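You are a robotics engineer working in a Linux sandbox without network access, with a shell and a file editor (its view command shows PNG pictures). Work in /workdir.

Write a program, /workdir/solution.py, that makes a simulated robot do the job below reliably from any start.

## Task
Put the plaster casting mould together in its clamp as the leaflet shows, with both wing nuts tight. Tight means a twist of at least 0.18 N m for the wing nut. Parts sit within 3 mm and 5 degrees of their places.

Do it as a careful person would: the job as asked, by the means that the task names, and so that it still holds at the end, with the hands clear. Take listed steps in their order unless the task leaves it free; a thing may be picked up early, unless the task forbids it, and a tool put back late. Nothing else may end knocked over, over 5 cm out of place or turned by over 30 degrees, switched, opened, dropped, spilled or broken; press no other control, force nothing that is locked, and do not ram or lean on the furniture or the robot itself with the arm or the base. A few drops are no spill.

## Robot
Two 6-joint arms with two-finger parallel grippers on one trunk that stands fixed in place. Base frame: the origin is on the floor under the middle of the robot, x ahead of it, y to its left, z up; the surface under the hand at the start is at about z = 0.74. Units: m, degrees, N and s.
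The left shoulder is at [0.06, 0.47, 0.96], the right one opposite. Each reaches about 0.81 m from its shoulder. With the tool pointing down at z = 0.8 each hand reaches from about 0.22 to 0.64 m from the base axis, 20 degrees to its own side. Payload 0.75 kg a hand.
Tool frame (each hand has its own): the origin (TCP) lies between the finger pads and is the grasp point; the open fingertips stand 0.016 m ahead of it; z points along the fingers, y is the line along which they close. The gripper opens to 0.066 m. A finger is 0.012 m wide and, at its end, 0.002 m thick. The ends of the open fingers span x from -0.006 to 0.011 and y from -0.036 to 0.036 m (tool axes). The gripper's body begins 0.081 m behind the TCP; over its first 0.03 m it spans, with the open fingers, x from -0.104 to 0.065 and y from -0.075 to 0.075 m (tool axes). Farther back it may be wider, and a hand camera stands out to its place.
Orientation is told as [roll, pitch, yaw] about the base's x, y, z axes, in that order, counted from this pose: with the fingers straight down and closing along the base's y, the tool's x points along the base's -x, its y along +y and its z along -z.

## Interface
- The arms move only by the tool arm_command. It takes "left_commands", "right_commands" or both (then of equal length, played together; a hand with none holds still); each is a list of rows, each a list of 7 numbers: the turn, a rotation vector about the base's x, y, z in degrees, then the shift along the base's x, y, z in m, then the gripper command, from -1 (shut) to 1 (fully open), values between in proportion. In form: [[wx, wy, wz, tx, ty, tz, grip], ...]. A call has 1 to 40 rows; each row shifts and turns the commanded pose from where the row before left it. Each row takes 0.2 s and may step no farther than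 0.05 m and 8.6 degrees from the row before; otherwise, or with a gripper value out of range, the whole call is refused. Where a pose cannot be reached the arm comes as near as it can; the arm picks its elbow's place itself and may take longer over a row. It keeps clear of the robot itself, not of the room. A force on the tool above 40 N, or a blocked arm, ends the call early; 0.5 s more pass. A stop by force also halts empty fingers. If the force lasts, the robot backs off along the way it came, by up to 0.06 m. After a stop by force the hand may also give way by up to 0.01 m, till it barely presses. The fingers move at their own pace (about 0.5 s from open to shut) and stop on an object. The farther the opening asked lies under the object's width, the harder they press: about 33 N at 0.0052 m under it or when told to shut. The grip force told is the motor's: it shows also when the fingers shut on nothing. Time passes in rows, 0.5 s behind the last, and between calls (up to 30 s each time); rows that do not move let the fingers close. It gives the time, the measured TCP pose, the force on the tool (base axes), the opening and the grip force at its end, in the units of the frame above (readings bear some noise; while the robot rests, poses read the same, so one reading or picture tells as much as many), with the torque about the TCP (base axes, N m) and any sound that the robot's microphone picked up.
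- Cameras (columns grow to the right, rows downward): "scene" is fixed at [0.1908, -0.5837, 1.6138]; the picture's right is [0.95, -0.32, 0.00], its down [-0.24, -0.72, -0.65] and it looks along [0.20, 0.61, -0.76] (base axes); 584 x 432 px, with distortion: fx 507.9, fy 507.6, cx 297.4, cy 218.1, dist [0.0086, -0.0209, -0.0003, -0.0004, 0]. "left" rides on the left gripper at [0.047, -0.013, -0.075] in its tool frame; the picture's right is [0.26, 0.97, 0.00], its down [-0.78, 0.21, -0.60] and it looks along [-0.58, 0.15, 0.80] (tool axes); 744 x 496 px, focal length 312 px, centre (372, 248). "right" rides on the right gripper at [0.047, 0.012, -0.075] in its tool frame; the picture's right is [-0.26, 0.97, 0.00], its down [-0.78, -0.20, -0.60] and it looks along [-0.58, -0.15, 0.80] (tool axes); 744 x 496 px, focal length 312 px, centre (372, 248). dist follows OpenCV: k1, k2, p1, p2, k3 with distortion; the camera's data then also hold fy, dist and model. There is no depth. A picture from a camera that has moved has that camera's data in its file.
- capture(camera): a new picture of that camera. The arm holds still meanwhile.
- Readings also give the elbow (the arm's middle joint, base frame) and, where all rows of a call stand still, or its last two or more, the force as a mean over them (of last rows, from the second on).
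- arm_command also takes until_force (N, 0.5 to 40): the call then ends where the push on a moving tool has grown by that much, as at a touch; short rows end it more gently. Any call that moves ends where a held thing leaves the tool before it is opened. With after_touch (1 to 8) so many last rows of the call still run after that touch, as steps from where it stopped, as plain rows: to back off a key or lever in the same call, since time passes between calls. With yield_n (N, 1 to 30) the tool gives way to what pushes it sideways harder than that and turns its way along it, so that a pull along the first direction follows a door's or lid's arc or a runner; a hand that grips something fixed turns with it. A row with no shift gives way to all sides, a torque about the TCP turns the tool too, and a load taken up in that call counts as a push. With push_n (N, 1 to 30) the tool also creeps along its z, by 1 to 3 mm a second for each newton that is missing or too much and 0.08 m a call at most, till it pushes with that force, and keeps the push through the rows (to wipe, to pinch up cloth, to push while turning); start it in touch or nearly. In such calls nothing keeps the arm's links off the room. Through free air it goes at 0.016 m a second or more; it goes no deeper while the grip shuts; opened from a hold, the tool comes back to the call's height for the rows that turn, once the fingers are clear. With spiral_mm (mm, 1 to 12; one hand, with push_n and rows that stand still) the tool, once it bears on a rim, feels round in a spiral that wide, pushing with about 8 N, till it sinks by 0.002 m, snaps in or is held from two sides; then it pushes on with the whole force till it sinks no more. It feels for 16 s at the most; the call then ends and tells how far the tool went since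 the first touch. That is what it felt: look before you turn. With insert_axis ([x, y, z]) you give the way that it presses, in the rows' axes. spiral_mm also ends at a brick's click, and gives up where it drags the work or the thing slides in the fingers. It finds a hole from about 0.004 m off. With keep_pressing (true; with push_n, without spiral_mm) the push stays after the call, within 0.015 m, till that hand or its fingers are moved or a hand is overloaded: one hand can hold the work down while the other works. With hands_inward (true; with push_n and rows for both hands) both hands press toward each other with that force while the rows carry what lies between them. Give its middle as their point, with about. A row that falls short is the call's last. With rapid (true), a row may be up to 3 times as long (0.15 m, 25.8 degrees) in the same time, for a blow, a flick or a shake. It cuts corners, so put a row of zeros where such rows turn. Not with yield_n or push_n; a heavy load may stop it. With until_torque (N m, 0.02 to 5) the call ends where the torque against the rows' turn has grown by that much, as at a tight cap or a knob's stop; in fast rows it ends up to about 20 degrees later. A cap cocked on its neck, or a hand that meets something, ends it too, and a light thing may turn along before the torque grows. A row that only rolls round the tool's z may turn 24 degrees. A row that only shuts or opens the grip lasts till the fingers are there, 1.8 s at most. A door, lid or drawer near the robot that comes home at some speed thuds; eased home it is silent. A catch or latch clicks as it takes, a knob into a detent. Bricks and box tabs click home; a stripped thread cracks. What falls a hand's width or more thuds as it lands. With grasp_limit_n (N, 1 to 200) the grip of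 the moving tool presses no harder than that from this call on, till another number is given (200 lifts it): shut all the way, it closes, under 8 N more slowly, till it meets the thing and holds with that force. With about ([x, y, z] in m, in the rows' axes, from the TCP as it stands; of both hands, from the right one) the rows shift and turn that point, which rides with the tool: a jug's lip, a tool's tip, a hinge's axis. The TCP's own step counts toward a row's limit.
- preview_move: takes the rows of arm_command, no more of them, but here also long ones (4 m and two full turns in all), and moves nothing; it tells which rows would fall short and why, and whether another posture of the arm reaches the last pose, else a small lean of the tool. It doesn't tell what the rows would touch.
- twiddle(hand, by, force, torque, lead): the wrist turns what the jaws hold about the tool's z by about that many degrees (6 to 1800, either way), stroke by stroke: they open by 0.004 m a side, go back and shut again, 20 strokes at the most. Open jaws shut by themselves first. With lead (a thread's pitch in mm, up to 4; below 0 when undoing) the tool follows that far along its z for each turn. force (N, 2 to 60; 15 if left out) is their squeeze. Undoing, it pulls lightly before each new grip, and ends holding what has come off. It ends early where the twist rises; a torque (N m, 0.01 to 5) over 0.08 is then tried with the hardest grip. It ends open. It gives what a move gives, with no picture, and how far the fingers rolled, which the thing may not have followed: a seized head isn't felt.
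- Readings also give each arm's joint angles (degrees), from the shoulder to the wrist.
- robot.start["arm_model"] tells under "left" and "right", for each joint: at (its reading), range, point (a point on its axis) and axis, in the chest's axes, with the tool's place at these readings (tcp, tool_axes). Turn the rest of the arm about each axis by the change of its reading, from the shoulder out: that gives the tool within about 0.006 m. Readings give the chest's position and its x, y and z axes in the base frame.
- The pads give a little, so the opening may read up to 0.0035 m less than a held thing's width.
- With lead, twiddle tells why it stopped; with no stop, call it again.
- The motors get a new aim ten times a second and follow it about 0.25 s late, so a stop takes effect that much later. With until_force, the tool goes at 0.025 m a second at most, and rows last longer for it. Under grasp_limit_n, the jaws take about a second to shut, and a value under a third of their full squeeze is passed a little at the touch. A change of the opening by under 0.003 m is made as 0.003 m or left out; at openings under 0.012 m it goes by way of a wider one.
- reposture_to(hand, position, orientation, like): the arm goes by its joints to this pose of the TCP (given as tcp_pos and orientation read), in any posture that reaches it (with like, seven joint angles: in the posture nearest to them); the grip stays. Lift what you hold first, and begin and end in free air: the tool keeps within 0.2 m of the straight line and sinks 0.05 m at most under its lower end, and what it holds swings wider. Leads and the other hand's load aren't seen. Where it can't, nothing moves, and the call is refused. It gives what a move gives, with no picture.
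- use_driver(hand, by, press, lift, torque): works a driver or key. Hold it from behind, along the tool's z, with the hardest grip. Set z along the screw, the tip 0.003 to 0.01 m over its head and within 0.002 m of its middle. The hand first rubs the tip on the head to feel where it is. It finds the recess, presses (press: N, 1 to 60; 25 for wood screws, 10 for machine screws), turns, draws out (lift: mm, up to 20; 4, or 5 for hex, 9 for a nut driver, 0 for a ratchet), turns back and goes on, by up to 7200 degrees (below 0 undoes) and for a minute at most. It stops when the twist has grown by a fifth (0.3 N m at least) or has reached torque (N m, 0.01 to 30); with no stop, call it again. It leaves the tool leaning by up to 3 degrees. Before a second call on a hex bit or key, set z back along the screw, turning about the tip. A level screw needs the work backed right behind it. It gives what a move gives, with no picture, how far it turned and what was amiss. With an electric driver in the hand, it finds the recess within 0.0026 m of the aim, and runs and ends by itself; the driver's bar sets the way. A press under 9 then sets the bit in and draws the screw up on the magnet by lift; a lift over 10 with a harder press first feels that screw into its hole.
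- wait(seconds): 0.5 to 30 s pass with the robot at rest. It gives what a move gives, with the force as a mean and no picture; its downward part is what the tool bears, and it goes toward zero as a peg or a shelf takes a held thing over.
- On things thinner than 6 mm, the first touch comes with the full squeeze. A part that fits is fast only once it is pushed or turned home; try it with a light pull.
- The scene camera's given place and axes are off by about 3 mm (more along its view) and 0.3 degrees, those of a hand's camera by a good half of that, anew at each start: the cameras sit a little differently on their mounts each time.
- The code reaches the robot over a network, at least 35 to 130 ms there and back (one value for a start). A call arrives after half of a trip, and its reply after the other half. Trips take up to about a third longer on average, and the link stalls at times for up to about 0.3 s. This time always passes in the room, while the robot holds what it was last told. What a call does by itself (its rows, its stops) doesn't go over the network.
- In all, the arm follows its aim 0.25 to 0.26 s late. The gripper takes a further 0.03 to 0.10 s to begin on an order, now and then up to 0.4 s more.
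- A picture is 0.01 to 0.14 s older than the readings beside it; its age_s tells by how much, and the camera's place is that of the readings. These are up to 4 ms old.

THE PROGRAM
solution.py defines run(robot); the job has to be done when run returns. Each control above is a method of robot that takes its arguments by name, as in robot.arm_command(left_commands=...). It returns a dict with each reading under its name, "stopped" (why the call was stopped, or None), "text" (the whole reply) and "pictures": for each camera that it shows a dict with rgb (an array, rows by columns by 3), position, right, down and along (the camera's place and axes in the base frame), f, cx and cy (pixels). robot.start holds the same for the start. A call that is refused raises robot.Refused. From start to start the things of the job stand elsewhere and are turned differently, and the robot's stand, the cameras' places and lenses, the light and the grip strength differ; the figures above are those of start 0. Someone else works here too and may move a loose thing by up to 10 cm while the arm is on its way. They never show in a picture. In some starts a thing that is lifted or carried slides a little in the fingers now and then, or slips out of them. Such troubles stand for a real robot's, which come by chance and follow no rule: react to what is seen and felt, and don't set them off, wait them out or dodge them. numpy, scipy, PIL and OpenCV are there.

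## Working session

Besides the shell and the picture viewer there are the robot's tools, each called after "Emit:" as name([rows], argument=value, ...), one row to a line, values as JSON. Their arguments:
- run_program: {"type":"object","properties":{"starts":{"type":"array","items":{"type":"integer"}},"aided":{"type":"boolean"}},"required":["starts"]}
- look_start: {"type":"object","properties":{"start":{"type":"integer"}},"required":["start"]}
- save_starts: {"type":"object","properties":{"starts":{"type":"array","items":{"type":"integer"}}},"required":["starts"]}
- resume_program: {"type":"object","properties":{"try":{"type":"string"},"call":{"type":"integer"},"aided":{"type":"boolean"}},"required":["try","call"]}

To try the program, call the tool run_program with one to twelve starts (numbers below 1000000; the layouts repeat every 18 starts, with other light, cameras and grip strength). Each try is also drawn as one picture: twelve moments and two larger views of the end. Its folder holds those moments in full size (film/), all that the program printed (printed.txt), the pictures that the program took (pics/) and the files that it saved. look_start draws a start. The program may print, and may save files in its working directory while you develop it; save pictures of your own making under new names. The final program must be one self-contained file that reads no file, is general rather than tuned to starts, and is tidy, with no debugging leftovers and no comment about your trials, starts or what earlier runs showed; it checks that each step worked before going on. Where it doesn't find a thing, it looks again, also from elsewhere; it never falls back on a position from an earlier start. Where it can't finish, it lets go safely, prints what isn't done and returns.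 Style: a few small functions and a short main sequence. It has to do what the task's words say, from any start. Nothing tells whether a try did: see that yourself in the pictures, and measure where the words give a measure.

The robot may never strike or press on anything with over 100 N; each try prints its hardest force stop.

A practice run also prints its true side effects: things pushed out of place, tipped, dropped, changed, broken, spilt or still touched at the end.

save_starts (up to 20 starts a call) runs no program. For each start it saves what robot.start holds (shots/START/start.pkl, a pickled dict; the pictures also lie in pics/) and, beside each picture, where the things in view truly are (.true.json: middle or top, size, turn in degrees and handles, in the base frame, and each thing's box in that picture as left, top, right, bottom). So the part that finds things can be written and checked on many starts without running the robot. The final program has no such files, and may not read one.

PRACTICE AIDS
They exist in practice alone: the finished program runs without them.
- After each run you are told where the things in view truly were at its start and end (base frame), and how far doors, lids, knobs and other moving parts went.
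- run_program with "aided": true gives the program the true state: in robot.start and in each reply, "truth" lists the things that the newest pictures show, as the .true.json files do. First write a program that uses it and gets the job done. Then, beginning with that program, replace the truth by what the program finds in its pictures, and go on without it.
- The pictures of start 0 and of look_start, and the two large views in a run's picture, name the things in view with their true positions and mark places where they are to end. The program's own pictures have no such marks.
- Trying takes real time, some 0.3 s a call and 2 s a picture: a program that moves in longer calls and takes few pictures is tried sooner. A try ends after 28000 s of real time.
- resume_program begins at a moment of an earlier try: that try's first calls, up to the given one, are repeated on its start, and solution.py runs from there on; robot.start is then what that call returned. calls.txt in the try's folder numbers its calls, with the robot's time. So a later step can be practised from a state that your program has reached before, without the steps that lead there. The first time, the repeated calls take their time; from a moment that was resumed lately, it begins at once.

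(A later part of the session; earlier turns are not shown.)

```bash
cd /workdir; cat src/p1_shapes.py src/p2_vision.py
```

```text
"""Put the casting mould together in its clamp and tighten both wing nuts.

Models of the parts are fitted to the edges in the pictures. The same fit calibrates the arms,
so every pick and every placing is steered by what the hand's camera has just seen.
Lengths are in mm and angles in degrees; heights count from the table top.
"""
from collections import Counter, namedtuple
from contextlib import suppress
from functools import lru_cache
from itertools import islice, product

import cv2
import numpy as np
from numpy.linalg import inv, norm
from scipy.spatial.transform import Rotation

TABLE_HEIGHT = 740
TABLE, PLASTER, PINE, TEAK, STEEL, SHADE, BLACK, ROOM = range(8)


class Trouble(Exception):
    """A step that could not be done."""


# ---------------------------------------------------------------- poses

def unit(v):
    return v / np.maximum(norm(v, axis=-1, keepdims=True), 1e-12)


def shift(x=0.0, y=0.0, z=0.0):
    T = np.eye(4)
    T[:3, 3] = x, y, z
    return T


def twist(v):
    """The pose for a shift and a rotation vector."""
    T = shift(*v[:3])
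    T[:3, :3] = cv2.Rodrigues(np.radians(v[3:]))[0]
    return T


def untwist(T):
    return np.r_[T[:3, 3], Rotation.from_matrix(T[:3, :3]).as_rotvec(degrees=True)]


def turn(axis, angle):
    return twist(np.eye(6)[3 + "xyz".index(axis)] * angle)


def bearing(v):
    return np.degrees(np.arctan2(v[1], v[0]))


def carry(T, points):
    return points @ T[:3, :3].T + T[:3, 3]


def upright(T):
    """The nearest pose that stands on the table."""
    return shift(*T[:2, 3]) @ turn("z", bearing([T[0, 0] + T[1, 1], T[1, 0] - T[0, 1]]))


def lever(points):
    """How points move under a small twist about the origin."""
    swing = np.radians(np.cross(np.eye(3), points[..., None, :])).swapaxes(-1, -2)
    return np.concatenate([np.broadcast_to(np.eye(3), swing.shape), swing], -1)


def adjoint(T):
    """Takes a small twist in the frame T to one about the origin."""
    R = T[:3, :3]
    return np.block([[R, -lever(T[:3, 3])[:, 3:] @ R], [np.zeros((3, 3)), R]])


DOWN = turn("y", 180)


# ---------------------------------------------------------------- shapes

class Block:
    """A convex solid between two polygons, less its holes."""

    def __init__(self, low, high, stuff=None, holes=()):
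        self.low, self.high = low, high = np.array(low, float), np.array(high, float)
        self.stuff, self.holes = stuff, holes
        caps = [np.cross(p, np.roll(p, -1, 0)).sum(0) for p in (low, high)]
        normals = unit(np.vstack([np.cross(np.roll(low, -1, 0) - low, high - low), *caps]))
        on = np.vstack([low, low[0], high[0]])
        self.normals = normals * np.sign(((on - (low + high).mean(0) / 2) * normals).sum(1))[:, None]
        self.offsets = (self.normals * on).sum(1)

    def gap(self, points):
        """Roughly how far points lie outside the solid."""
        outside = (points @ self.normals.T - self.offsets).max(-1)
        return np.max([outside] + [-hole.gap(points) for hole in self.holes], 0)

    def span(self, origin, rays, grow=0.0):
        """Where rays enter and leave the solid, and the normals there."""
        slope = rays @ self.normals.T
        slope[np.abs(slope) < 1e-9] = 1e-9
        t = (self.offsets + grow - self.normals @ origin) / slope
        enter, leave = np.where(slope < 0, t, -1e4), np.where(slope > 0, t, 1e4)
        return enter.max(1), leave.min(1), self.normals[enter.argmax(1)], self.normals[leave.argmin(1)]

    def edges(self, step):
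        """Rows of point, direction and, on a curved wall, the normals on either side."""
        k = len(self.low)
        pair = np.c_[self.normals[:k], np.roll(self.normals[:k], 1, 0)]
        curved = (pair[:, :3] * pair[:, 3:]).sum(1, keepdims=True) > 0.9
        start = np.vstack([self.low, self.high, self.low])
        along = np.vstack([np.roll(self.low, -1, 0), np.roll(self.high, -1, 0), self.high]) - start
        counts = np.maximum(1, np.round(norm(along, axis=1) / step)).astype(int)
        i = np.repeat(np.arange(3 * k), counts)
        share = np.concatenate([(np.arange(n) + 0.5) / n for n in counts])[:, None]
        return np.c_[start[i] + share * along[i], unit(along)[i], np.vstack([0 * pair, 0 * pair, pair * curved])[i]]


class Shape:
    """Blocks, with points along their edges. A block of no material only marks room to keep out of."""

    def __init__(self, *blocks, step=3.0):
        self.blocks, self.step = blocks, step
        rows = [(b, np.vstack([c.edges(step) for c in (b, *b.holes)])) for b in blocks if b.stuff is not None]
        self.edges = np.vstack([e[b.gap(e[:, :3]) < 0.03] for b, e in rows])
        self.points = self.edges[:, :3]
        self.centre = (self.points.min(0) + self.points.max(0)) / 2
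        self.radius = norm(self.points - self.centre, axis=1).max() + step
        (x0, y0, z0), (x1, y1, _) = self.points.min(0), self.points.max(0)
        self.sole = np.array(rect(x0, x1, y0, y1, z0))

    def gap(self, points):
        points = points[norm(points - self.centre, axis=1) < self.radius + 30]
        return min(block.gap(points).min(initial=30) for block in self.blocks)


def clearance(shape, T, other, other_T):
    """Roughly the least distance between two shapes, up to 30 mm."""
    if norm(carry(T, shape.centre) - carry(other_T, other.centre)) > shape.radius + other.radius + 30:
        return 30
    between = inv(T) @ other_T
    return min(shape.gap(carry(between, other.points)), other.gap(carry(inv(between), shape.points)))


def rect(x0, x1, y0, y1, z):
    return [[x1, y0, z], [x1, y1, z], [x0, y1, z], [x0, y0, z]]


def box(x0, x1, y0, y1, z0, z1, stuff=BLACK, holes=()):
    return Block(rect(x0, x1, y0, y1, z0), rect(x0, x1, y0, y1, z1), stuff, holes)


def square(a, b, z0, z1, stuff=None, holes=()):
    return Block(rect(-a, a, -a, a, z0), rect(-b, b, -b, b, z1), stuff, holes)


def cone(r0, r1, z0, z1, stuff=None, holes=(), x=0, y=0, n=32):
    a = np.arange(n) * 2 * np.pi / n
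    low, high = (np.c_[x + r * np.cos(a), y + r * np.sin(a), np.full(n, z)] for r, z in ((r0, z0), (r1, z1)))
    return Block(low, high, stuff, holes)


def mitred(inner, outer, z):
    return [(outer, outer, z), (-outer, outer, z), (-inner, inner, z), (inner, inner, z)]


BOARD_TOP, FOOT_FLOOR, SIDE_HEIGHT, RECESS, COLLAR_HEIGHT, BAR_HEIGHT = 18, 14, 70, 6, 22, 12
ROD_Y, ROD_TOP = 85, 145
CAVITY = cone(22, 31, 0, SIDE_HEIGHT)
WING = np.array([(9.8, 1), (14.4, 5.4), (19.6, 11.5), (19.4, 16.3), (18.5, 18.4), (15.8, 20.3), (10.8, 18.6), (7.1, 10.7)])
SHAPES = {
    "clamp": Shape(
        box(-78, 78, -115.2, 115.2, 0, 16.7, PINE),
        Block(rect(-78, 78, -115.2, 115.2, 16.7), rect(-76.7, 76.7, -113.9, 113.9, BOARD_TOP), PINE),
        square(67.7, 67.7, BOARD_TOP, 23.5, TEAK, [square(57, 57, BOARD_TOP, 22), square(57, 58.7, 22, 23.5)]),
        *[cone(3.6, 3.6, 24.8, ROD_TOP - 0.5, STEEL, y=y, n=24) for y in (ROD_Y, -ROD_Y)],
        *[cone(7.3, 7.3, BOARD_TOP, 24.8, STEEL, y=y, n=6) for y in (ROD_Y, -ROD_Y)], step=4),
    "leaflet": Shape(
        Block(rect(0, 2, -210, 210, 0), rect(148, 150, -210, 210, 257), PLASTER),
        Block(rect(0, 200, -210, 210, 0), rect(148, 200, -210, 210, 257)), step=10),
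    "foot": Shape(
        square(56, 56, 0, 19.8, PLASTER, [square(45.5, 45.5, FOOT_FLOOR, 18), square(45.5, 47.5, 18, 19.8)]),
        cone(20.8, 20.8, FOOT_FLOOR, 27, PLASTER), cone(20.8, 19, 27, 29, PLASTER)),
    "side": Shape(
        Block(mitred(15.56, 44.8, 0), mitred(21.83, 44.8, 68.9), PLASTER, [CAVITY]),
        Block(mitred(21.83, 44.8, 68.9), mitred(21.93, 43.8, SIDE_HEIGHT), PLASTER, [CAVITY])),
    "collar": Shape(square(56, 56, 0, COLLAR_HEIGHT, PLASTER, [
        square(47.5, 45.5, 0, 2), square(45.5, 45.5, 2, RECESS), cone(30, 34, RECESS, COLLAR_HEIGHT)])),
    "bar": Shape(box(-24.9, 24.9, -103, 103, 0, BAR_HEIGHT, TEAK, [
        cone(14.9, 14.9, 0, BAR_HEIGHT), *[cone(4.6, 4.6, 0, BAR_HEIGHT, y=y, n=16) for y in (ROD_Y, -ROD_Y)]])),
    "nut": Shape(
        cone(9.6, 7.6, 0, 10.6, SHADE, [cone(4.4, 4.4, 0, 10.6, n=16)], n=24),
        *[Block(*(np.c_[np.full(len(WING), x), s * WING[:, 0], WING[:, 1]] for x in (-1.8, 1.8)), SHADE)
          for s in (1, -1)], step=2),
}
TABLE_AND_TRUNK = [(Shape(box(-500, 1500, -1500, 1500, -50, 0, TABLE), box(-500, 178, -1500, 1500, 0, 140), step=1000), np.eye(4))]
FOREARM_SHAPE = Shape(box(0, 190, -22, 22, -15, 15), box(190, 320, -38, 38, -22, 22), step=8)
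FINGER = [(16.4, -1.6, 8.3, 0.2, 1.7), (-30, -17.7, 17.6, 4.5, 22), (-75, -29, 26.6, 8.7, 27)]


@lru_cache(None)
def fingers(width):
    """Both fingers in the tool's frame, from the tips back."""
    outlines = [[rect(x0, x1, s * (width / 2 + inner), s * (width / 2 + outer), z)
                 for z, x0, x1, inner, outer in FINGER] for s in (1, -1)]
    return Shape(*[Block(a, b, BLACK) for finger in outlines for a, b in zip(finger, finger[1:])])


@lru_cache(None)
def gripper(width, hand):
    """The fingers with the gripper's body, its cameras and the wrist."""
    camera = -12 if hand == "left" else 12
    return Shape(*fingers(width).blocks, box(-30, 25, -76, 76, -105, -75), box(-104, -35, -22, 22, -128, -82),
                 box(25, 62, camera - 11, camera + 11, -100, -66), cone(33, 33, -215, -105, n=8), step=6)


# ---------------------------------------------------------------- what is known, and how well

STATES = 120
FIRM = np.zeros(6)


def tipped(T):
    return T[2, 2] < 0.5


def flat(spread, angle):
    return np.array([spread, spread, 0, 0, 0, angle])


def loose(spread, angle):
    return np.repeat([spread, angle], 3)


class Belief:
    """One Gaussian over the errors of all frames."""

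    def __init__(self):
        self.mean, self.cov, self.used = np.zeros(STATES), np.zeros((STATES, STATES)), 0

    def claim(self):
        self.used += 6
        return slice(self.used - 6, self.used)

    def restart(self, i, doubt):
        self.mean[i] = self.cov[i] = self.cov[:, i] = 0
        self.cov[i, i] = np.diag(np.square(doubt))


class Frame:
    """An uncertain pose, relative to a parent frame or to the table."""

    def __init__(self, belief):
        self.belief, self.i, self.anchor, self.parent = belief, belief.claim(), None, None

    def put(self, pose, doubt, parent=None):
        self.anchor, self.parent = pose, parent
        self.belief.restart(self.i, doubt)
        return self

    def drift(self, doubt, about=np.eye(4)):
        root = adjoint(about) * doubt
        self.belief.cov[self.i, self.i] += root @ root.T

    def rattle(self, play, kept=0.85):
        """Forget a share of what was learnt about a frame that has only so much play."""
        self.belief.mean[self.i] *= kept
        self.belief.cov[self.i] *= kept
        self.belief.cov[:, self.i] *= kept
        self.drift(play * np.sqrt(1 - kept ** 2))

    def local(self):
        return self.anchor @ twist(self.belief.mean[self.i])

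    def pose(self):
        return self.parent.pose() @ self.local() if self.parent else self.local()

    def sway(self):
        """The frame's twist for a change of each state."""
        sway = self.parent.sway() if self.parent else np.zeros((6, STATES))
        sway[:, self.i] += adjoint(self.pose())
        return sway


class Thing(Frame):
    def __init__(self, belief, kind):
        super().__init__(belief)
        self.kind, self.shape = kind, SHAPES.get(kind)
        self.lost, self.fell, self.score, self.seat, self.origin = True, False, None, None, None
        self.failures = Counter()

    def middle(self):
        return carry(self.pose(), self.shape.centre)

    def nudge(self, spread, angle, perched=False):
        """It may have slid and turned. A tipped nut may lie askew, and so may a part that is perched on another."""
        T = self.pose()
        rise, slope = (9, 10) if perched else (0.1 * angle, angle) if self.kind == "nut" and tipped(T) else (0, 0)
        self.drift(np.array([spread, spread, rise, slope, slope, angle]), inv(T) @ shift(*self.middle()))
        return self

    def lay(self, T, *doubt):
        return self.put(T, FIRM).nudge(*doubt)

    def lose(self):
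        """It has fallen: it is somewhere below, and may have tipped over."""
        self.lay(shift(*(self.middle() - self.shape.centre)[:2]), 20, 20)
        self.lost, self.fell, self.seat = True, True, None


# ---------------------------------------------------------------- pictures

def ramp(x, middle, width):
    return np.clip((x - middle) / width + 0.5, 0, 1)


def classify(rgb):
    """For each pixel, how much it looks like each material; the table sets the white balance."""
    log = np.log(cv2.GaussianBlur(rgb, (0, 0), 0.6) + 8)
    red, blue, light = log[..., 0] - log[..., 1], log[..., 2] - log[..., 1], log[..., 1]
    table = (red + blue < -0.14) & (red < -0.04) & (light > 3.9)
    usual = [np.median(c[table]) for c in (red, blue, light)] if table.mean() > 0.01 else (-0.14, -0.12, 5.0)
    red, blue, light = red - usual[0], blue - usual[1], light - usual[2]
    lit, green = ramp(light, -0.95, 0.4), 1 - ramp(red, 0.07, 0.07)
    wood = ramp(red - blue, 0.26, 0.16) * ramp(red, 0.12, 0.08)
    teak = np.maximum(ramp(red + 0.35 * blue, 0.33, 0.1), ramp(-light, 0.75, 0.3) * ramp(red - blue, 0.55, 0.2))
    grey = (1 - wood) * (1 - green)
    steel = (1 - wood) * np.maximum((1 - green) * ramp(light, -0.3, 0.3), ramp(light, 0.3, 0.2))
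    shade = 1 - ramp(light, -0.3, 0.3)
    return np.dstack([green * lit, grey * ramp(light, -0.5, 0.4), wood * (1 - teak) * lit,
                      wood * teak * ramp(light, -1.6, 0.4), steel, shade, (1 - lit) * (1 - wood),
                      np.full_like(lit, 0.5)]).astype(np.float32)


def camera_pose(picture):
    u, _, v = np.linalg.svd(np.array([picture["right"], picture["down"], picture["along"]]).T)
    T = shift(*(1000 * np.array(picture["position"]) - [0, 0, TABLE_HEIGHT]))
    T[:3, :3] = u @ v
    return T


def sample(image, pixels):
    pixels = pixels.astype(np.float32)
    return cv2.remap(image, pixels[..., 0], pixels[..., 1], cv2.INTER_LINEAR, borderMode=cv2.BORDER_REPLICATE)


def cast(bodies, origin, rays):
    """What each ray meets first: its distance, normal, material and body."""
    n = len(rays)
    depth = -origin[2] / np.minimum(rays[:, 2], -0.05)
    normal, who = np.tile([0.0, 0.0, 1.0], (n, 1)), np.full(n, -1)
    stuff = np.where(np.abs(origin[0] + rays[:, 0] * depth - 600) < 380, TABLE, ROOM)
    for k, (shape, T) in enumerate(bodies):
        start, local = carry(inv(T), origin), rays @ T[:3, :3]
        near = np.flatnonzero(norm(np.cross(shape.centre - start, local), axis=1) < shape.radius)
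        for block in (b for b in shape.blocks if len(near) and b.stuff is not None):
            enter, leave, facing, _ = block.span(start, local[near])
            hit = (0 < enter) & (enter < np.minimum(leave, depth[near]))
            i, enter, leave, facing = near[hit], enter[hit], leave[hit], facing[hit]
            spans = [hole.span(start, local[i], 0.02) for hole in block.holes]
< truncated lines 362-432 >
....cross(along, rays), axis=1)[shows]
        self.rise = (normal[1, :, 2] - normal[0, :, 2])[shows]
        self.pixels = view.project(self.points)
        self.motion = np.stack([view.project(self.points + e / 100) - self.pixels for e in np.eye(3)], -1) * 100
        tangent, outward = (np.einsum("nij,nj->ni", self.motion, v[shows]) for v in (along, across))
        self.normals = unit(outward - unit(tangent) * (unit(tangent) * outward).sum(1, keepdims=True))
        self.contour = (self.sides[0] != self.sides[1]) & (self.sides != ROOM).all(0)

    def jacobian(self):
        return self.motion @ lever(self.points) @ (self.thing.sway() - self.view.camera.sway())

    def match(self, reach):
        """How far along its normal each edge really lies, and how sure that is."""
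        if not len(self.points):
            return np.zeros(0), np.zeros(0)
        t = np.arange(-2 * int(2.5 * reach + 4), 2 * int(2.5 * reach + 4) + 1) / 2
        line = self.pixels[:, None] + self.normals[:, None] * t[:, None]
        tangent = (self.normals[:, ::-1] * [1, -1])[:, None]
        colour = sum(sample(self.view.rgb, line + s * tangent) for s in (-1.2, 0, 1.2)) / 3
        change = np.roll(colour, -2, 1) - np.roll(colour, 2, 1)
        strength, stuff, k = norm(change, axis=2) / 1.73, sample(self.view.stuff, line), np.arange(len(line))
        sure = strength ** 2 / (strength ** 2 + 64) * (strength + 30) / (strength + 60)
        for side, roll in zip(self.sides, (4, -4)):
            black = stuff[..., BLACK] * ~np.isin(side, (BLACK, SHADE))[:, None]
            sure *= np.roll((0.05 + stuff[k, :, side]) * (1 - 0.9 * black), roll, 1)
        shaded = (self.sides[0] == self.sides[1]) & (np.abs(self.rise) > 0.5) & (self.thing.kind != "side")
        shaded_wrongly = shaded[:, None] & (change.sum(2) * self.rise[:, None] < 0)
        peak = (strength >= np.roll(strength, 1, 1)) & (strength > np.roll(strength, -1, 1)) & (np.abs(t) < t[-1] - 2)
        sure *= peak * np.where(shaded_wrongly, 0.1, 1)
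        j = (sure * np.exp(-0.5 * (t / reach) ** 2)).argmax(1).clip(1, len(t) - 2)
        a, b, c = (strength[k, j + d] for d in (-1, 0, 1))
        return t[j] + np.clip(0.25 * (a - c) / np.minimum(a - 2 * b + c, -1e-6), -0.5, 0.5), sure[k, j]

    def contrast(self, moves, blur):
        """For each trial move of the pixels, how well the contour parts the right materials."""
        stuff = self.view.blurred(blur)
        (a, b), normals = self.sides[:, self.contour], self.normals[self.contour]
        pixels = (self.pixels + moves)[:, self.contour]
        before, behind = self.view.at(pixels - blur * normals), self.view.at(pixels + blur * normals)
        right, wrong = (stuff[(*before, i)] * stuff[(*behind, j)] for i, j in ((a, b), (b, a)))
        return (right - wrong).sum(1) / (len(a) + 10)


def lock_on(view, thing, cov):
    """Move the states, within the doubt cov, till the thing's contour lies on its picture."""
    random, belief = np.random.default_rng(0), thing.belief
    values, vectors = np.linalg.eigh(cov)
    root = vectors * np.sqrt(np.maximum(values, 0))
    for _ in range(8):
        outline = Outline(view, thing, 100)
        if outline.contour.sum() < 10:
            return
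        jacobian = outline.jacobian()
        spread = np.sqrt(np.square(np.einsum("ni,nij->nj", outline.normals, jacobian) @ root).sum(1).mean())
        if spread < 1.5:
            return
        trials = random.normal(size=(1000, STATES)) @ root.T
        moves = (trials @ jacobian.reshape(-1, STATES).T).reshape(len(trials), -1, 2)
        best = np.argsort(-outline.contrast(moves, int(np.clip(spread / 2, 1, 12))))[:10]
        belief.mean += trials[best].mean(0)
        root = root * 0.55


def refine(view, thing, mean, cov, reaches=(4, 3, 2, 1.5, 1.2)):
    """Fit the states to the thing's edges and to what was believed before; gives the doubt that is left."""
    for reach in reaches:
        outline = Outline(view, thing)
        offset, sure = outline.match(reach)
        weight = sure * (sure > 0.1) / (1 + (offset / (0.6 * reach)) ** 2) ** 2
        weight *= 4 / max(1, weight.sum() / 50)
        slope = np.einsum("ni,nij->nj", outline.normals, outline.jacobian())
        left = np.linalg.solve(np.eye(STATES) + cov @ slope.T @ (slope * weight[:, None]), cov)
        thing.belief.mean = mean + left @ slope.T @ (weight * (offset + slope @ (thing.belief.mean - mean)))
    return (left + left.T) / 2


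def mismatch(view, thing, outline):
    """The share of a thing's picture that shows bare table, or plaster where the table should show through a hole."""
    T, eye = thing.pose(), view.camera.pose()[:3, 3]
    pixels = np.random.default_rng(0).uniform(outline.pixels.min(0), outline.pixels.max(0), (800, 2))
    rays, seen = view.rays(pixels), view.stuff[view.at(pixels)]
    _, _, expected, who = cast(view.bodies(), eye, rays)
    enter, leave, _, _ = thing.shape.blocks[0].span(carry(inv(T), eye), rays @ T[:3, :3])
    inside = (who == view.known().index(thing)) & (expected != SHADE) & (expected != STEEL)
    return (seen[inside, TABLE].sum() + seen[(enter < leave) & (expected == TABLE), PLASTER].sum()) / (inside.sum() + 20)


def borne_out(view, thing):
    """A thing's outline, how well the picture shows each of its edges, and which of them no hand hides."""
    outline = Outline(view, thing)
    dark = np.array([view.stuff[(*view.at(outline.pixels + s * outline.normals), BLACK)] > 0.5 for s in (-3, 3)])
    offset, sure = outline.match(1.5)
    tolerance = 1 + 0.5 * view.focal[0] / norm(thing.middle() - view.camera.pose()[:3, 3])
    return outline, ramp(sure, 0.15, 0.2) * (np.abs(offset) < tolerance), ~dark.all(0) & ~(dark & (outline.sides == TABLE)).any(0)


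def agreement(view, thing, share=0.25, inner=False):
    """From 0 to 1, how well the picture bears out a thing's contour or its inner edges; None if too little shows."""
    outline, shown, clear = borne_out(view, thing)
    for counts in [clear & (outline.contour != inner)] + [clear] * (thing.parent is not None):
        if counts.sum() >= 15 and outline.lengths[counts].sum() >= share * 4 * thing.shape.radius:
            return shown[counts].mean() * np.clip(1.12 - 3 * mismatch(view, thing, outline), 0, 1)
    return None


def evidence(view, thing):
    """The length of a thing's edges that a picture shows, less what speaks against them; it ranks rival poses."""
    outline, shown, clear = borne_out(view, thing)
    if not clear.any():
        return 0
    return outline.lengths[clear] @ (shown[clear] - 0.35) - 10 * thing.shape.radius * mismatch(view, thing, outline)


TRUSTED = 0.5


def fit(view, thing):
    """Move the states so that a thing fits its picture; gives the doubt that would be left."""
    mean, cov = thing.belief.mean.copy(), thing.belief.cov
    lock_on(view, thing, cov)
    return refine(view, thing, mean, cov)


def measure(view, thing):
    """Learn from a thing's edges, unless they disagree with the picture; gives the agreement."""
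    belief = thing.belief
    if agreement(view, thing, share=0.1) is None:
        return None
    mean = belief.mean.copy()
    left = fit(view, thing)
    score = agreement(view, thing)
    if (score or 0) >= TRUSTED:
        belief.cov = left
    else:
        belief.mean = mean
    return score


def measure_from(views, thing, poses, doubt, about=np.eye(4)):
    """Fit a thing afresh from several poses in its parent's frame; gives whether a clearly better fit was found and kept."""
    belief = thing.belief
    mean, cov, now = belief.mean, belief.cov, sum(evidence(view, thing) for view in views)
    fits = [(now + 0.1 * abs(now) + 0.15 * thing.shape.radius, thing.anchor, mean, cov)]
    for T in poses:
        belief.mean, belief.cov = mean.copy(), cov.copy()
        thing.put(T, FIRM, thing.parent).drift(doubt, about)
        for view in views:
            belief.cov = fit(view, thing)
        fits.append((sum(evidence(view, thing) for view in views), thing.anchor, belief.mean, belief.cov))
    _, thing.anchor, belief.mean, belief.cov = max(fits, key=lambda f: f[0])
    thing.score = max(agreement(view, thing) or 0 for view in views)
    return belief.mean is not mean


WORK_AREA = np.array([(220, -700), (820, 750)])
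SYMMETRY = {"clamp": 180, "leaflet": 360, "foot": 90, "side": 360, "collar": 90, "bar": 180, "nut": 180}
NEEDED = {"clamp": 0.55, "leaflet": 0.55, "foot": 0.75, "side": 0.75, "collar": 0.62, "bar": 0.75, "nut": 0.75}
INNER_SLACK = {"foot": 0.15, "collar": 0.45}  # Only their inner edges tell these two apart.
FALLEN = {"side": [shift(z=44.8) @ turn("x", -90), shift(z=-15.5) @ turn("x", 84.9),
                   turn("y", 45) @ turn("x", 90), turn("y", -45) @ turn("x", 90)],
          "nut": [shift(z=11.8) @ turn("y", 120), shift(z=9.4) @ turn("y", 100.7)]}
Lead = namedtuple("Lead", "score kind place")


def unexplained(view, shape, height, perched):
    """Spots at a height where a shape's material shows and no known thing does, with their areas."""
    eye, stuff = view.camera.pose()[:3, 3], shape.blocks[0].stuff
    shows = view.stuff[..., stuff] > 0.5
    if shape is SHAPES["nut"] and not perched:
        _, blobs, stats, _ = cv2.connectedComponentsWithStats(shows.astype(np.uint8))
        shows &= stats[blobs, cv2.CC_STAT_AREA] < (50 * view.focal[0] / eye[2]) ** 2
    pixels = 2 * np.argwhere(shows[::2, ::2])[:, ::-1]
    rays = view.rays(pixels)
    distance = (height - eye[2]) / np.minimum(rays[:, 2], -0.01)
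    spots, areas = eye[:2] + rays[:, :2] * distance[:, None], (2 * distance / view.focal[0]) ** 2
    keep = np.flatnonzero(((spots > WORK_AREA[0]) & (spots < WORK_AREA[1])).all(1))
    _, _, expected, who = cast(view.bodies(), eye, rays[keep])
    keep = keep[(who < 0) | perched & (expected != stuff) & (expected != BLACK)]
    return spots[keep], areas[keep]


def support(view, shape, T):
    """How far a shape at T is from the nearest thing that could bear it."""
    return min(clearance(shape, T, t.shape, t.pose()) for t in view.known() if t.kind != "fingers")


def guesses(view, thing, rest, perched):
    """Likely poses of a thing that rests in a certain way, the best first."""
    shape, eye, centre = thing.shape, view.camera.pose()[:3, 3], carry(rest, thing.shape.centre)
    cell = np.clip(1.2 * shape.radius, 40, 100)
    spots, areas = unexplained(view, shape, centre[2], perched)
    cells, index = np.unique(spots // cell, axis=0, return_inverse=True)
    middles = (cells[np.bincount(index.ravel(), areas, len(cells)) > 0.04 * cell ** 2] + 0.5) * cell
    middles = [m for m in middles if not perched or support(view, shape, shift(*m - centre[:2]) @ rest) < 25]
    steps = np.linspace(-0.6 * cell, 0.6 * cell, 25)
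    grid = np.array([(x, y, 0) for x in steps for y in steps])
    yaws = range(0, 360 if tipped(rest) else SYMMETRY[thing.kind], 10)
    yaws = range(-18, 19, 3) if thing.kind in ("clamp", "leaflet") else yaws
    found = []
    for middle, yaw in product(middles, yaws):
        blur = int(np.clip(0.06 * cell * view.focal[0] / norm(np.r_[middle, 0] - eye), 1, 12))
        T = shift(*middle) @ turn("z", yaw) @ shift(*-centre[:2]) @ rest
        outline = Outline(view, thing.put(T, FIRM), 60)
        scores = outline.contrast(np.einsum("nij,gj->gni", outline.motion, grid), blur)
        found.append((scores.max(), shift(*grid[scores.argmax()]) @ T))
    thing.anchor, kept = None, []
    for score, T in sorted(found, key=lambda f: -f[0]):
        if score > 0.2 and sum(norm(carry(T, shape.centre) - carry(K, shape.centre)) < cell / 3 for K in kept) < 3:
            kept.append(T)
    return kept[:12 if perched else 24]


def try_pose(view, thing, T, perched):
    """Fit a thing alone, from a guess; gives how well it agrees, and its pose."""
    belief = thing.belief
    for _ in range(1 + perched):
        T = thing.lay(T, 0.1 * thing.shape.radius, 6, perched).pose()
        own = np.zeros((STATES, STATES))
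        own[thing.i, thing.i] = belief.cov[thing.i, thing.i]
        mean = belief.mean.copy()
        lock_on(view, thing, own if perched else own / 4)
        refine(view, thing, mean, own, (3, 2, 1.2))
        score, T = agreement(view, thing, share=0.5) or 0, thing.pose()
    if thing.kind in INNER_SLACK:
        score = min(score, (agreement(view, thing, inner=True) or 0) + INNER_SLACK[thing.kind])
    thing.anchor = None
    return score, T


def possible(view, shape, T, perched):
    """Whether a shape can be at T: within the work area, in no other thing, and if it is perched, on one."""
    centre = carry(T, shape.centre)
    if perched and (support(view, shape, T) > 6 or carry(T, shape.points)[:, 2].min() < -6):
        return False
    return (shape is SHAPES["leaflet"] or centre[0] < WORK_AREA[1, 0]) and all(
        clearance(shape, T, other, at) > -3 - 4 * perched and norm(centre - carry(at, other.centre)) > 10 + 8 * (other is shape)
        for other, at in view.bodies())


def ledges(view):
    """The heights at which a fallen part may be perched: low on the clamp or on another part, or on top of the mould."""
    tops = {round(carry(t.pose(), t.shape.points)[:, 2].max()) for t in view.known() if t.seat and t.kind != "nut"}
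    return [12] + [top for top in sorted(tops) if top > max(tops) - 20 and top + 1 not in tops]


def search(view, things):
    """Find lost things of one kind, and note near misses as leads. Those that stay lost keep the place where they were.

    A fallen part may have tipped over or be perched; only a close look can confirm that.
    """
    if not things:
        return
    first, before = things[0], [(t, None if t.anchor is None else t.pose()) for t in things]
    fell, eye = any(thing.fell for thing in things), view.camera.pose()[:3, 3]
    for thing in things:
        thing.put(None, FIRM)
    for perched in [False] + [True] * bool(fell and view.camera.parent):
        rests = [shift(z=z) @ rest for z in (ledges(view) if perched else [0]) * bool(before)
                 for rest in [np.eye(4)] + FALLEN.get(first.kind, []) * fell]
        spare = before[0][0] if before else first
        fits = [try_pose(view, spare, T, perched) for rest in rests for T in guesses(view, spare, rest, perched)]
        for score, T in sorted(fits, key=lambda f: -f[0]):
            if before and possible(view, first.shape, T, perched):
                place = carry(T, first.shape.centre)
                if score <= NEEDED[first.kind] or (tipped(T) or perched) and norm(place - eye) > 400:
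                    view.leads.append(Lead(score, first.kind, place))
                    continue
                before.sort(key=lambda b: 150 if b[1] is None else norm((b[1] - T)[:3, 3]))
                thing = before.pop(0)[0].lay(T, 20, 4, perched)
                thing.lost, thing.score = False, score if first.kind == "leaflet" else measure(view, thing)
    for thing, T in before:
        if T is not None:
            thing.lay(T, 6, 4)
```

```bash
cd /workdir; sed -n 140,225p src/p2_vision.py; cat src/p3_arm.py
```

```text
        start, local = carry(inv(T), origin), rays @ T[:3, :3]
        near = np.flatnonzero(norm(np.cross(shape.centre - start, local), axis=1) < shape.radius)
        for block in (b for b in shape.blocks if len(near) and b.stuff is not None):
            enter, leave, facing, _ = block.span(start, local[near])
            hit = (0 < enter) & (enter < np.minimum(leave, depth[near]))
            i, enter, leave, facing = near[hit], enter[hit], leave[hit], facing[hit]
            spans = [hole.span(start, local[i], 0.02) for hole in block.holes]
            for into, out, _, wall in spans + spans[-2::-1]:
                through = (into <= enter) & (enter < out)
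                enter[through], facing[through] = out[through], -wall[through]
            hit = enter < np.minimum(leave, depth[i])
            i = i[hit]
            depth[i], normal[i], stuff[i], who[i] = enter[hit], facing[hit] @ T[:3, :3].T, block.stuff, k
    stuff[(stuff == SHADE) & (normal[:, 2] > 0.7)] = STEEL
    return depth, normal, stuff, who


class View:
    """A picture with its camera and the things that may show in it."""

    def __init__(self, picture, camera, things):
        self.camera, self.things, self.leads = camera, things, []
        self.rgb = picture["rgb"].astype(np.float32)
        self.stuff = stuff = classify(self.rgb)
        self.blurred = lru_cache(5)(lambda blur: cv2.GaussianBlur(stuff, (0, 0), blur / 2.5))
        self.size = np.array(self.rgb.shape[1::-1])
        self.focal = np.array([picture["f"], picture.get("fy", picture["f"])])
        self.centre, self.dist = np.array([picture["cx"], picture["cy"]]), picture.get("dist", np.zeros(5))

    def known(self):
        return [thing for thing in self.things if thing.anchor is not None]

    def bodies(self):
        return [(thing.shape, thing.pose()) for thing in self.known()]

    def project(self, points):
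        local = carry(inv(self.camera.pose()), points)
        xy = local[..., :2] / np.maximum(local[..., 2:], 1)
        r2 = np.minimum((xy * xy).sum(-1, keepdims=True), 1.5)
        return self.centre + self.focal * xy * (1 + self.dist[0] * r2 + self.dist[1] * r2 * r2)

    def rays(self, pixels):
        return unit(np.c_[(pixels - self.centre) / self.focal, np.ones(len(pixels))]) @ self.camera.pose()[:3, :3].T

    def contains(self, pixels):
        return ((pixels > 3) & (pixels < self.size - 4)).all(-1)

    def at(self, pixels):
        x, y = np.moveaxis(np.clip(pixels.round().astype(int), 0, self.size - 1), -1, 0)
        return y, x


class Outline:
    """The edges of a thing that a view should show, with the materials on either side."""

    def __init__(self, view, thing, most=400):
        T, eye = thing.pose(), view.camera.pose()[:3, 3]
        edges = thing.shape.edges
        local = edges[:, :3] - carry(inv(T), eye)
        edges = edges[(edges[:, 6:9] * local).sum(1) * (edges[:, 9:] * local).sum(1) <= 0]
        edges = edges[view.contains(view.project(carry(T, edges[:, :3])))]
        stride = 1 + len(edges) // (3 * most)
        edges = edges[::stride]
        points, along = carry(T, edges[:, :3]), edges[:, 3:6] @ T[:3, :3].T
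        distance, rays = norm(points - eye, axis=1), unit(points - eye)
        across, pixel = unit(np.cross(along, rays)), 1 / view.focal[0]
        beside = unit(rays + np.stack([-across, across]) * pixel)
        met = cast(view.bodies(), eye, beside.reshape(-1, 3))
        depth, normal, stuff, who = (m.reshape(2, len(points), *m.shape[1:]) for m in met)
        off = ((eye + beside * depth[..., None] - points) * normal).sum(-1)
        slack, curved = 2 + 6 * pixel * distance, edges[:, 6:].any(1)
        on = (np.abs(off) < 0.1 + (0.3 + 3 * curved) * pixel * distance) & (np.abs(depth - distance) < slack * (1 + 2 * curved))
        crease = on.all(0) & (((normal[1] - normal[0]) * across).sum(1) < 0)
        step = ((normal[0] * normal[1]).sum(1) < 0.85) | (np.abs(depth[0] - depth[1]) > 2 + slack)
        shows = ((on & (who == view.known().index(thing))).any(0) & (on | (depth > distance)).all(0)
                 & ((stuff[0] != stuff[1]) | (step & ~crease & (stuff[0] != BLACK))))
        self.view, self.thing, self.points, self.sides = view, thing, points[shows], stuff[:, shows]
        self.lengths = stride * thing.shape.step * norm(np.cross(along, rays), axis=1)[shows]
        self.rise = (normal[1, :, 2] - normal[0, :, 2])[shows]
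        self.pixels = view.project(self.points)
        self.motion = np.stack([view.project(self.points + e / 100) - self.pixels for e in np.eye(3)], -1) * 100
        tangent, outward = (np.einsum("nij,nj->ni", self.motion, v[shows]) for v in (along, across))
        self.normals = unit(outward - unit(tangent) * (unit(tangent) * outward).sum(1, keepdims=True))
        self.contour = (self.sides[0] != self.sides[1]) & (self.sides != ROOM).all(0)

    def jacobian(self):


# ---------------------------------------------------------------- the arms

SHOULDER = {"left": np.array([60, 470, 220]), "right": np.array([60, -470, 220])}
SIGNS = {"left": np.array([-1, 1, 1, -1, 1, -1]), "right": np.ones(6)}
LINKS = [(0, 0, 0), (0, 0, 0), (60, 0, 300), (300, 0, 0), (0, 0, 0), (0, 0, 0)]
JOINT_AXES = "zyyxyx"
UPPER_ARM, FOREARM, HAND, REACH = np.hypot(60, 300), 300, 199.7, 603
LIMITS = np.array([(-120, -80, 20, -165, 12, -165), (120, 68, 165, 165, 120, 165)])
STOPS = np.array([(-175, -104, 18, -174, 5, -174), (175, 69.8, 177, 174, 125.5, 174)])
FRICTION, STIFFNESS = np.array([0.2, 0.6, 0.15, 0, 0, 0]), np.array([26, 85, 67, 11, 27, 3])
WIDEST, TIP = 66, np.array([3.4, 0, 16])
LEVEL = np.array([1, 1, 0.35])


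def links(hand, q):
    """The frames of the six joints and of the tool."""
    frames = [shift(*SHOULDER[hand])]
    for link, axis, angle in zip(LINKS, JOINT_AXES, SIGNS[hand] * q - [0, 0, 90, 0, 0, 0]):
        frames.append(frames[-1] @ shift(*link) @ turn(axis, angle))
    return frames[1:] + [frames[-1] @ turn("y", 90) @ shift(z=HAND)]


def wrist(hand, T):
    return T[..., :3, 3] - HAND * T[..., :3, 2] - SHOULDER[hand]


def joints(hand, T):
    """The joint angles for one tool pose or for many."""
    w = wrist(hand, T)
    d = np.minimum(norm(w, axis=-1), UPPER_ARM + FOREARM - 0.5)
    swing, rise = np.arctan2(w[..., 1], w[..., 0]), np.arctan2(w[..., 2], norm(w[..., :2], axis=-1))
    upper, lower = (np.arccos((a * a + d * d - b * b) / (2 * a * d)) for a, b in ((UPPER_ARM, FOREARM), (FOREARM, UPPER_ARM)))
    shoulder, pitch = np.arctan2(300, 60) - rise - upper, lower - rise
    x = np.stack([np.cos(swing) * np.cos(pitch), np.sin(swing) * np.cos(pitch), -np.sin(pitch)], -1)
    y = np.stack([-np.sin(swing), np.cos(swing), 0 * swing], -1)
    M = np.stack([x, y, np.cross(x, y)], -2) @ T[..., :3, :3]
    angles = [swing, shoulder, pitch + np.pi / 2 - shoulder, np.arctan2(M[..., 1, 2], -M[..., 2, 2]),
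              np.arccos(M[..., 0, 2].clip(-1, 1)), np.arctan2(M[..., 0, 1], -M[..., 0, 0])]
    return SIGNS[hand] * np.degrees(np.stack(angles, -1))


def between(A, B, steps):
    """Poses along the straight way from A to B."""
    return [A @ twist(untwist(inv(A) @ B) * (k + 1) / steps) for k in range(steps)]


class Linkage(Frame):
    """Where the joint readings put the tool; its states are the errors of those readings."""

    def __init__(self, belief, hand):
        super().__init__(belief)
        self.hand, self.q = hand, None
        belief.restart(self.i, np.array([1, 1, 2, 2, 2, 2.5]))

    def frames(self):
        return links(self.hand, self.q + self.belief.mean[self.i])

    def pose(self):
        return self.frames()[-1]

    def sway(self):
        sway = np.zeros((6, STATES))
        columns = [adjoint(T)[:, 3 + "xyz".index(axis)] for T, axis in zip(self.frames(), JOINT_AXES)]
        sway[:, self.i] = np.array(columns).T * SIGNS[self.hand]
        return sway


class Arm:
    """Moves one tool to true poses, making up for friction and for the errors of the readings."""

    def __init__(self, robot, belief, hand):
        self.robot, self.hand, self.load = robot, hand, None
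        self.linkage = Linkage(belief, hand)
        self.tool = Frame(belief).put(np.eye(4), FIRM, self.linkage)
        self.fingers = Thing(belief, "fingers").put(np.eye(4), FIRM, self.tool)
        self.read(robot.start)
        self.mount = inv(links(hand, self.linkage.q)[-1]) @ camera_pose(robot.start["pictures"][hand])
        self.camera = Frame(belief).put(self.mount, loose(1.8, 0.2), self.tool)
        self.command, self.heading, self.opening, self.in_step = self.linkage.q, np.zeros(6), WIDEST, False
        self.seen_at = np.zeros(6)

    def read(self, reply):
        T = shift(*(1000 * np.array(reply[self.hand + "_tcp_pos"]) - [0, 0, TABLE_HEIGHT]))
        roll, pitch, yaw = reply[self.hand + "_orientation"]
        self.linkage.q = joints(self.hand, T @ turn("z", yaw) @ turn("y", pitch) @ turn("x", roll) @ DOWN)
        self.width, self.reply = 1000 * reply[self.hand + "_gripper_width"], reply
        self.fingers.shape = fingers(round(self.width, 1))

    def aim(self, T):
        """The joint readings at which the tool truly is at T."""
        return joints(self.hand, T @ inv(self.tool.local())) - self.linkage.belief.mean[self.linkage.i]

    def true(self, q):
        return links(self.hand, q + self.linkage.belief.mean[self.linkage.i])[-1] @ self.tool.local()

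    def reaches(self, T):
        q = self.aim(T)
        return (norm(wrist(self.hand, T), axis=-1) <= REACH + 0.5) & ((q > LIMITS[0]) & (q < LIMITS[1])).all(-1)

    def body(self, T, opening):
        """The hand at T and the forearm behind it, as shapes with their poses."""
        return [(gripper(round(opening), self.hand), T), (FOREARM_SHAPE, links(self.hand, joints(self.hand, T))[2])]

    def viewpoint(self, point, distance, tilt, roll=0, swing=0):
        """The tool pose from which the camera sees a point, clear of the fingers."""
        return (shift(*point) @ turn("z", swing + bearing(point - SHOULDER[self.hand])) @ turn("y", -tilt)
                @ turn("z", roll) @ DOWN @ shift(*-carry(self.mount, distance * unit(np.array([0, -0.4, 1])))))

    def within_reach(self, T):
        """T, drawn level toward the shoulder as far as needed."""
        w = wrist(self.hand, T)
        excess = max(0, norm(w[:2]) - np.sqrt(max(0, (REACH - 2) ** 2 - w[2] ** 2)))
        return shift(*(-excess * unit(w[:2]))) @ T

    def rows(self, goal, pace):
        """Rows that take the command to the joint angles goal."""
        for count in range(1, 400):
            poses = [links(self.hand, q)[-1] for q in np.linspace(self.command, goal, count + 1)]
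            steps = np.array([np.r_[untwist(B @ inv(A))[3:], (B - A)[:3, 3] / 1000] for A, B in zip(poses, poses[1:])])
            roll_only = np.allclose(goal[:5], self.command[:5])
            if (norm(steps[:, :3], axis=1).max() <= pace * (23 if roll_only else 8.4)
                    and norm(steps[:, 3:], axis=1).max() <= pace * 0.048):
                break
        self.command = goal
        return [[*map(float, step), self.opening * 2 / WIDEST - 1] for step in steps]

    def send(self, rows, **options):
        """Play rows; gives whether the arm got through them."""
        for k in range(0, len(rows), 40):
            self.read(self.robot.arm_command(**{self.hand + "_commands": rows[k:k + 40]}, **options))
            astray = k + 40 >= len(rows) and np.abs(self.command - self.linkage.q).max() > 8
            dropped = self.load and self.width < 0.8
            if self.reply["stopped"] or "push_n" in options or astray or dropped:
                self.command, self.heading, self.in_step = self.linkage.q, np.zeros(6), False
                if dropped:
                    thing, self.load = self.load, None
                    thing.lose()
                    raise Trouble(f"the {thing.kind} has slipped out of the hand")
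                return False
        return True

    def follow(self, path, pace=0.8):
        """Pass through a list of joint readings; a joint that turns back first takes up its friction."""
        rows, at = [], self.linkage.q
        sag = self.command - at - FRICTION * self.heading
        for q, pace in zip(path, np.broadcast_to(pace, len(path))):
            self.heading = np.where(np.abs(q - at) > 0.08, np.sign(q - at), self.heading)
            rows += self.rows((q + sag + FRICTION * self.heading).clip(*STOPS), pace)
            at = q
        return self.send(rows)

    def slide(self, *goals):
        """Go straight from pose to pose; a push that the hand exerts is kept."""
        poses = [self.tool.pose(), *goals]
        return self.follow([self.aim(T) for A, B in zip(poses, goals) for T in between(A, B, int(1 + norm((B - A)[:3, 3]) // 8))])

    def miss(self, goal, points):
        """How far points of the tool are from where goal has them; height counts less."""
        return (carry(goal, points) - carry(self.tool.pose(), points)) * LEVEL

    def correct(self, goal, points):
        """One step toward goal; the wrist does the fine part."""
        step = self.aim(goal) - self.linkage.q
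        step[:3] *= np.abs(step[:3]) > (0.25, 0.15, 0.4)
        slope = lever(carry(self.tool.pose(), points)) @ self.linkage.sway()[:, self.linkage.i]
        slope = (slope * LEVEL[:, None]).reshape(-1, 6)
        left, own = self.miss(goal, points).ravel() - slope @ step, slope[:, 3:]
        step[3:] += np.linalg.solve(own.T @ own + 0.2 * len(points) * np.eye(3), own.T @ left).clip(-1.5, 1.5)
        self.follow([self.linkage.q + step * [1, 1, 1, 0.75, 0.75, 0.75]])

    def settle(self, goal, points, tolerance):
        """Go straight to a pose and correct till the points are in place; gives whether they came near."""
        sag = self.command - self.linkage.q
        self.slide(goal)
        for k in range(8):
            miss = norm(self.miss(goal, points), axis=1).max()
            blocked = self.reply["stopped"] or np.abs(self.command - self.linkage.q - sag).max() > 2.8
            if miss < tolerance * (1 + k / 10) or k == 7 or blocked:
                return miss < 2 * tolerance
            self.correct(goal, points)

    def press(self, T, force):
        """Go to a pose at which the fingertips touch something, and on till the soft joints give this force."""
        slope = lever(carry(T, TIP)) @ self.linkage.sway()[:, self.linkage.i]
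        self.follow([self.aim(T) + force @ slope / STIFFNESS], 0.1)

    def grip(self, opening):
        self.opening = float(opening)
        self.send(self.rows(self.command, 1) * 2)

    def synchronise(self):
        """In free air, make the robot's commanded pose known again after a stop."""
        if not self.in_step:
            self.command, self.heading, self.in_step = self.linkage.q, np.zeros(6), True
            with suppress(self.robot.Refused):
                self.read(self.robot.reposture_to(
                    hand=self.hand, position=self.reply[self.hand + "_tcp_pos"],
                    orientation=self.reply[self.hand + "_orientation"], like=self.reply[self.hand + "_joint angles"]))
```

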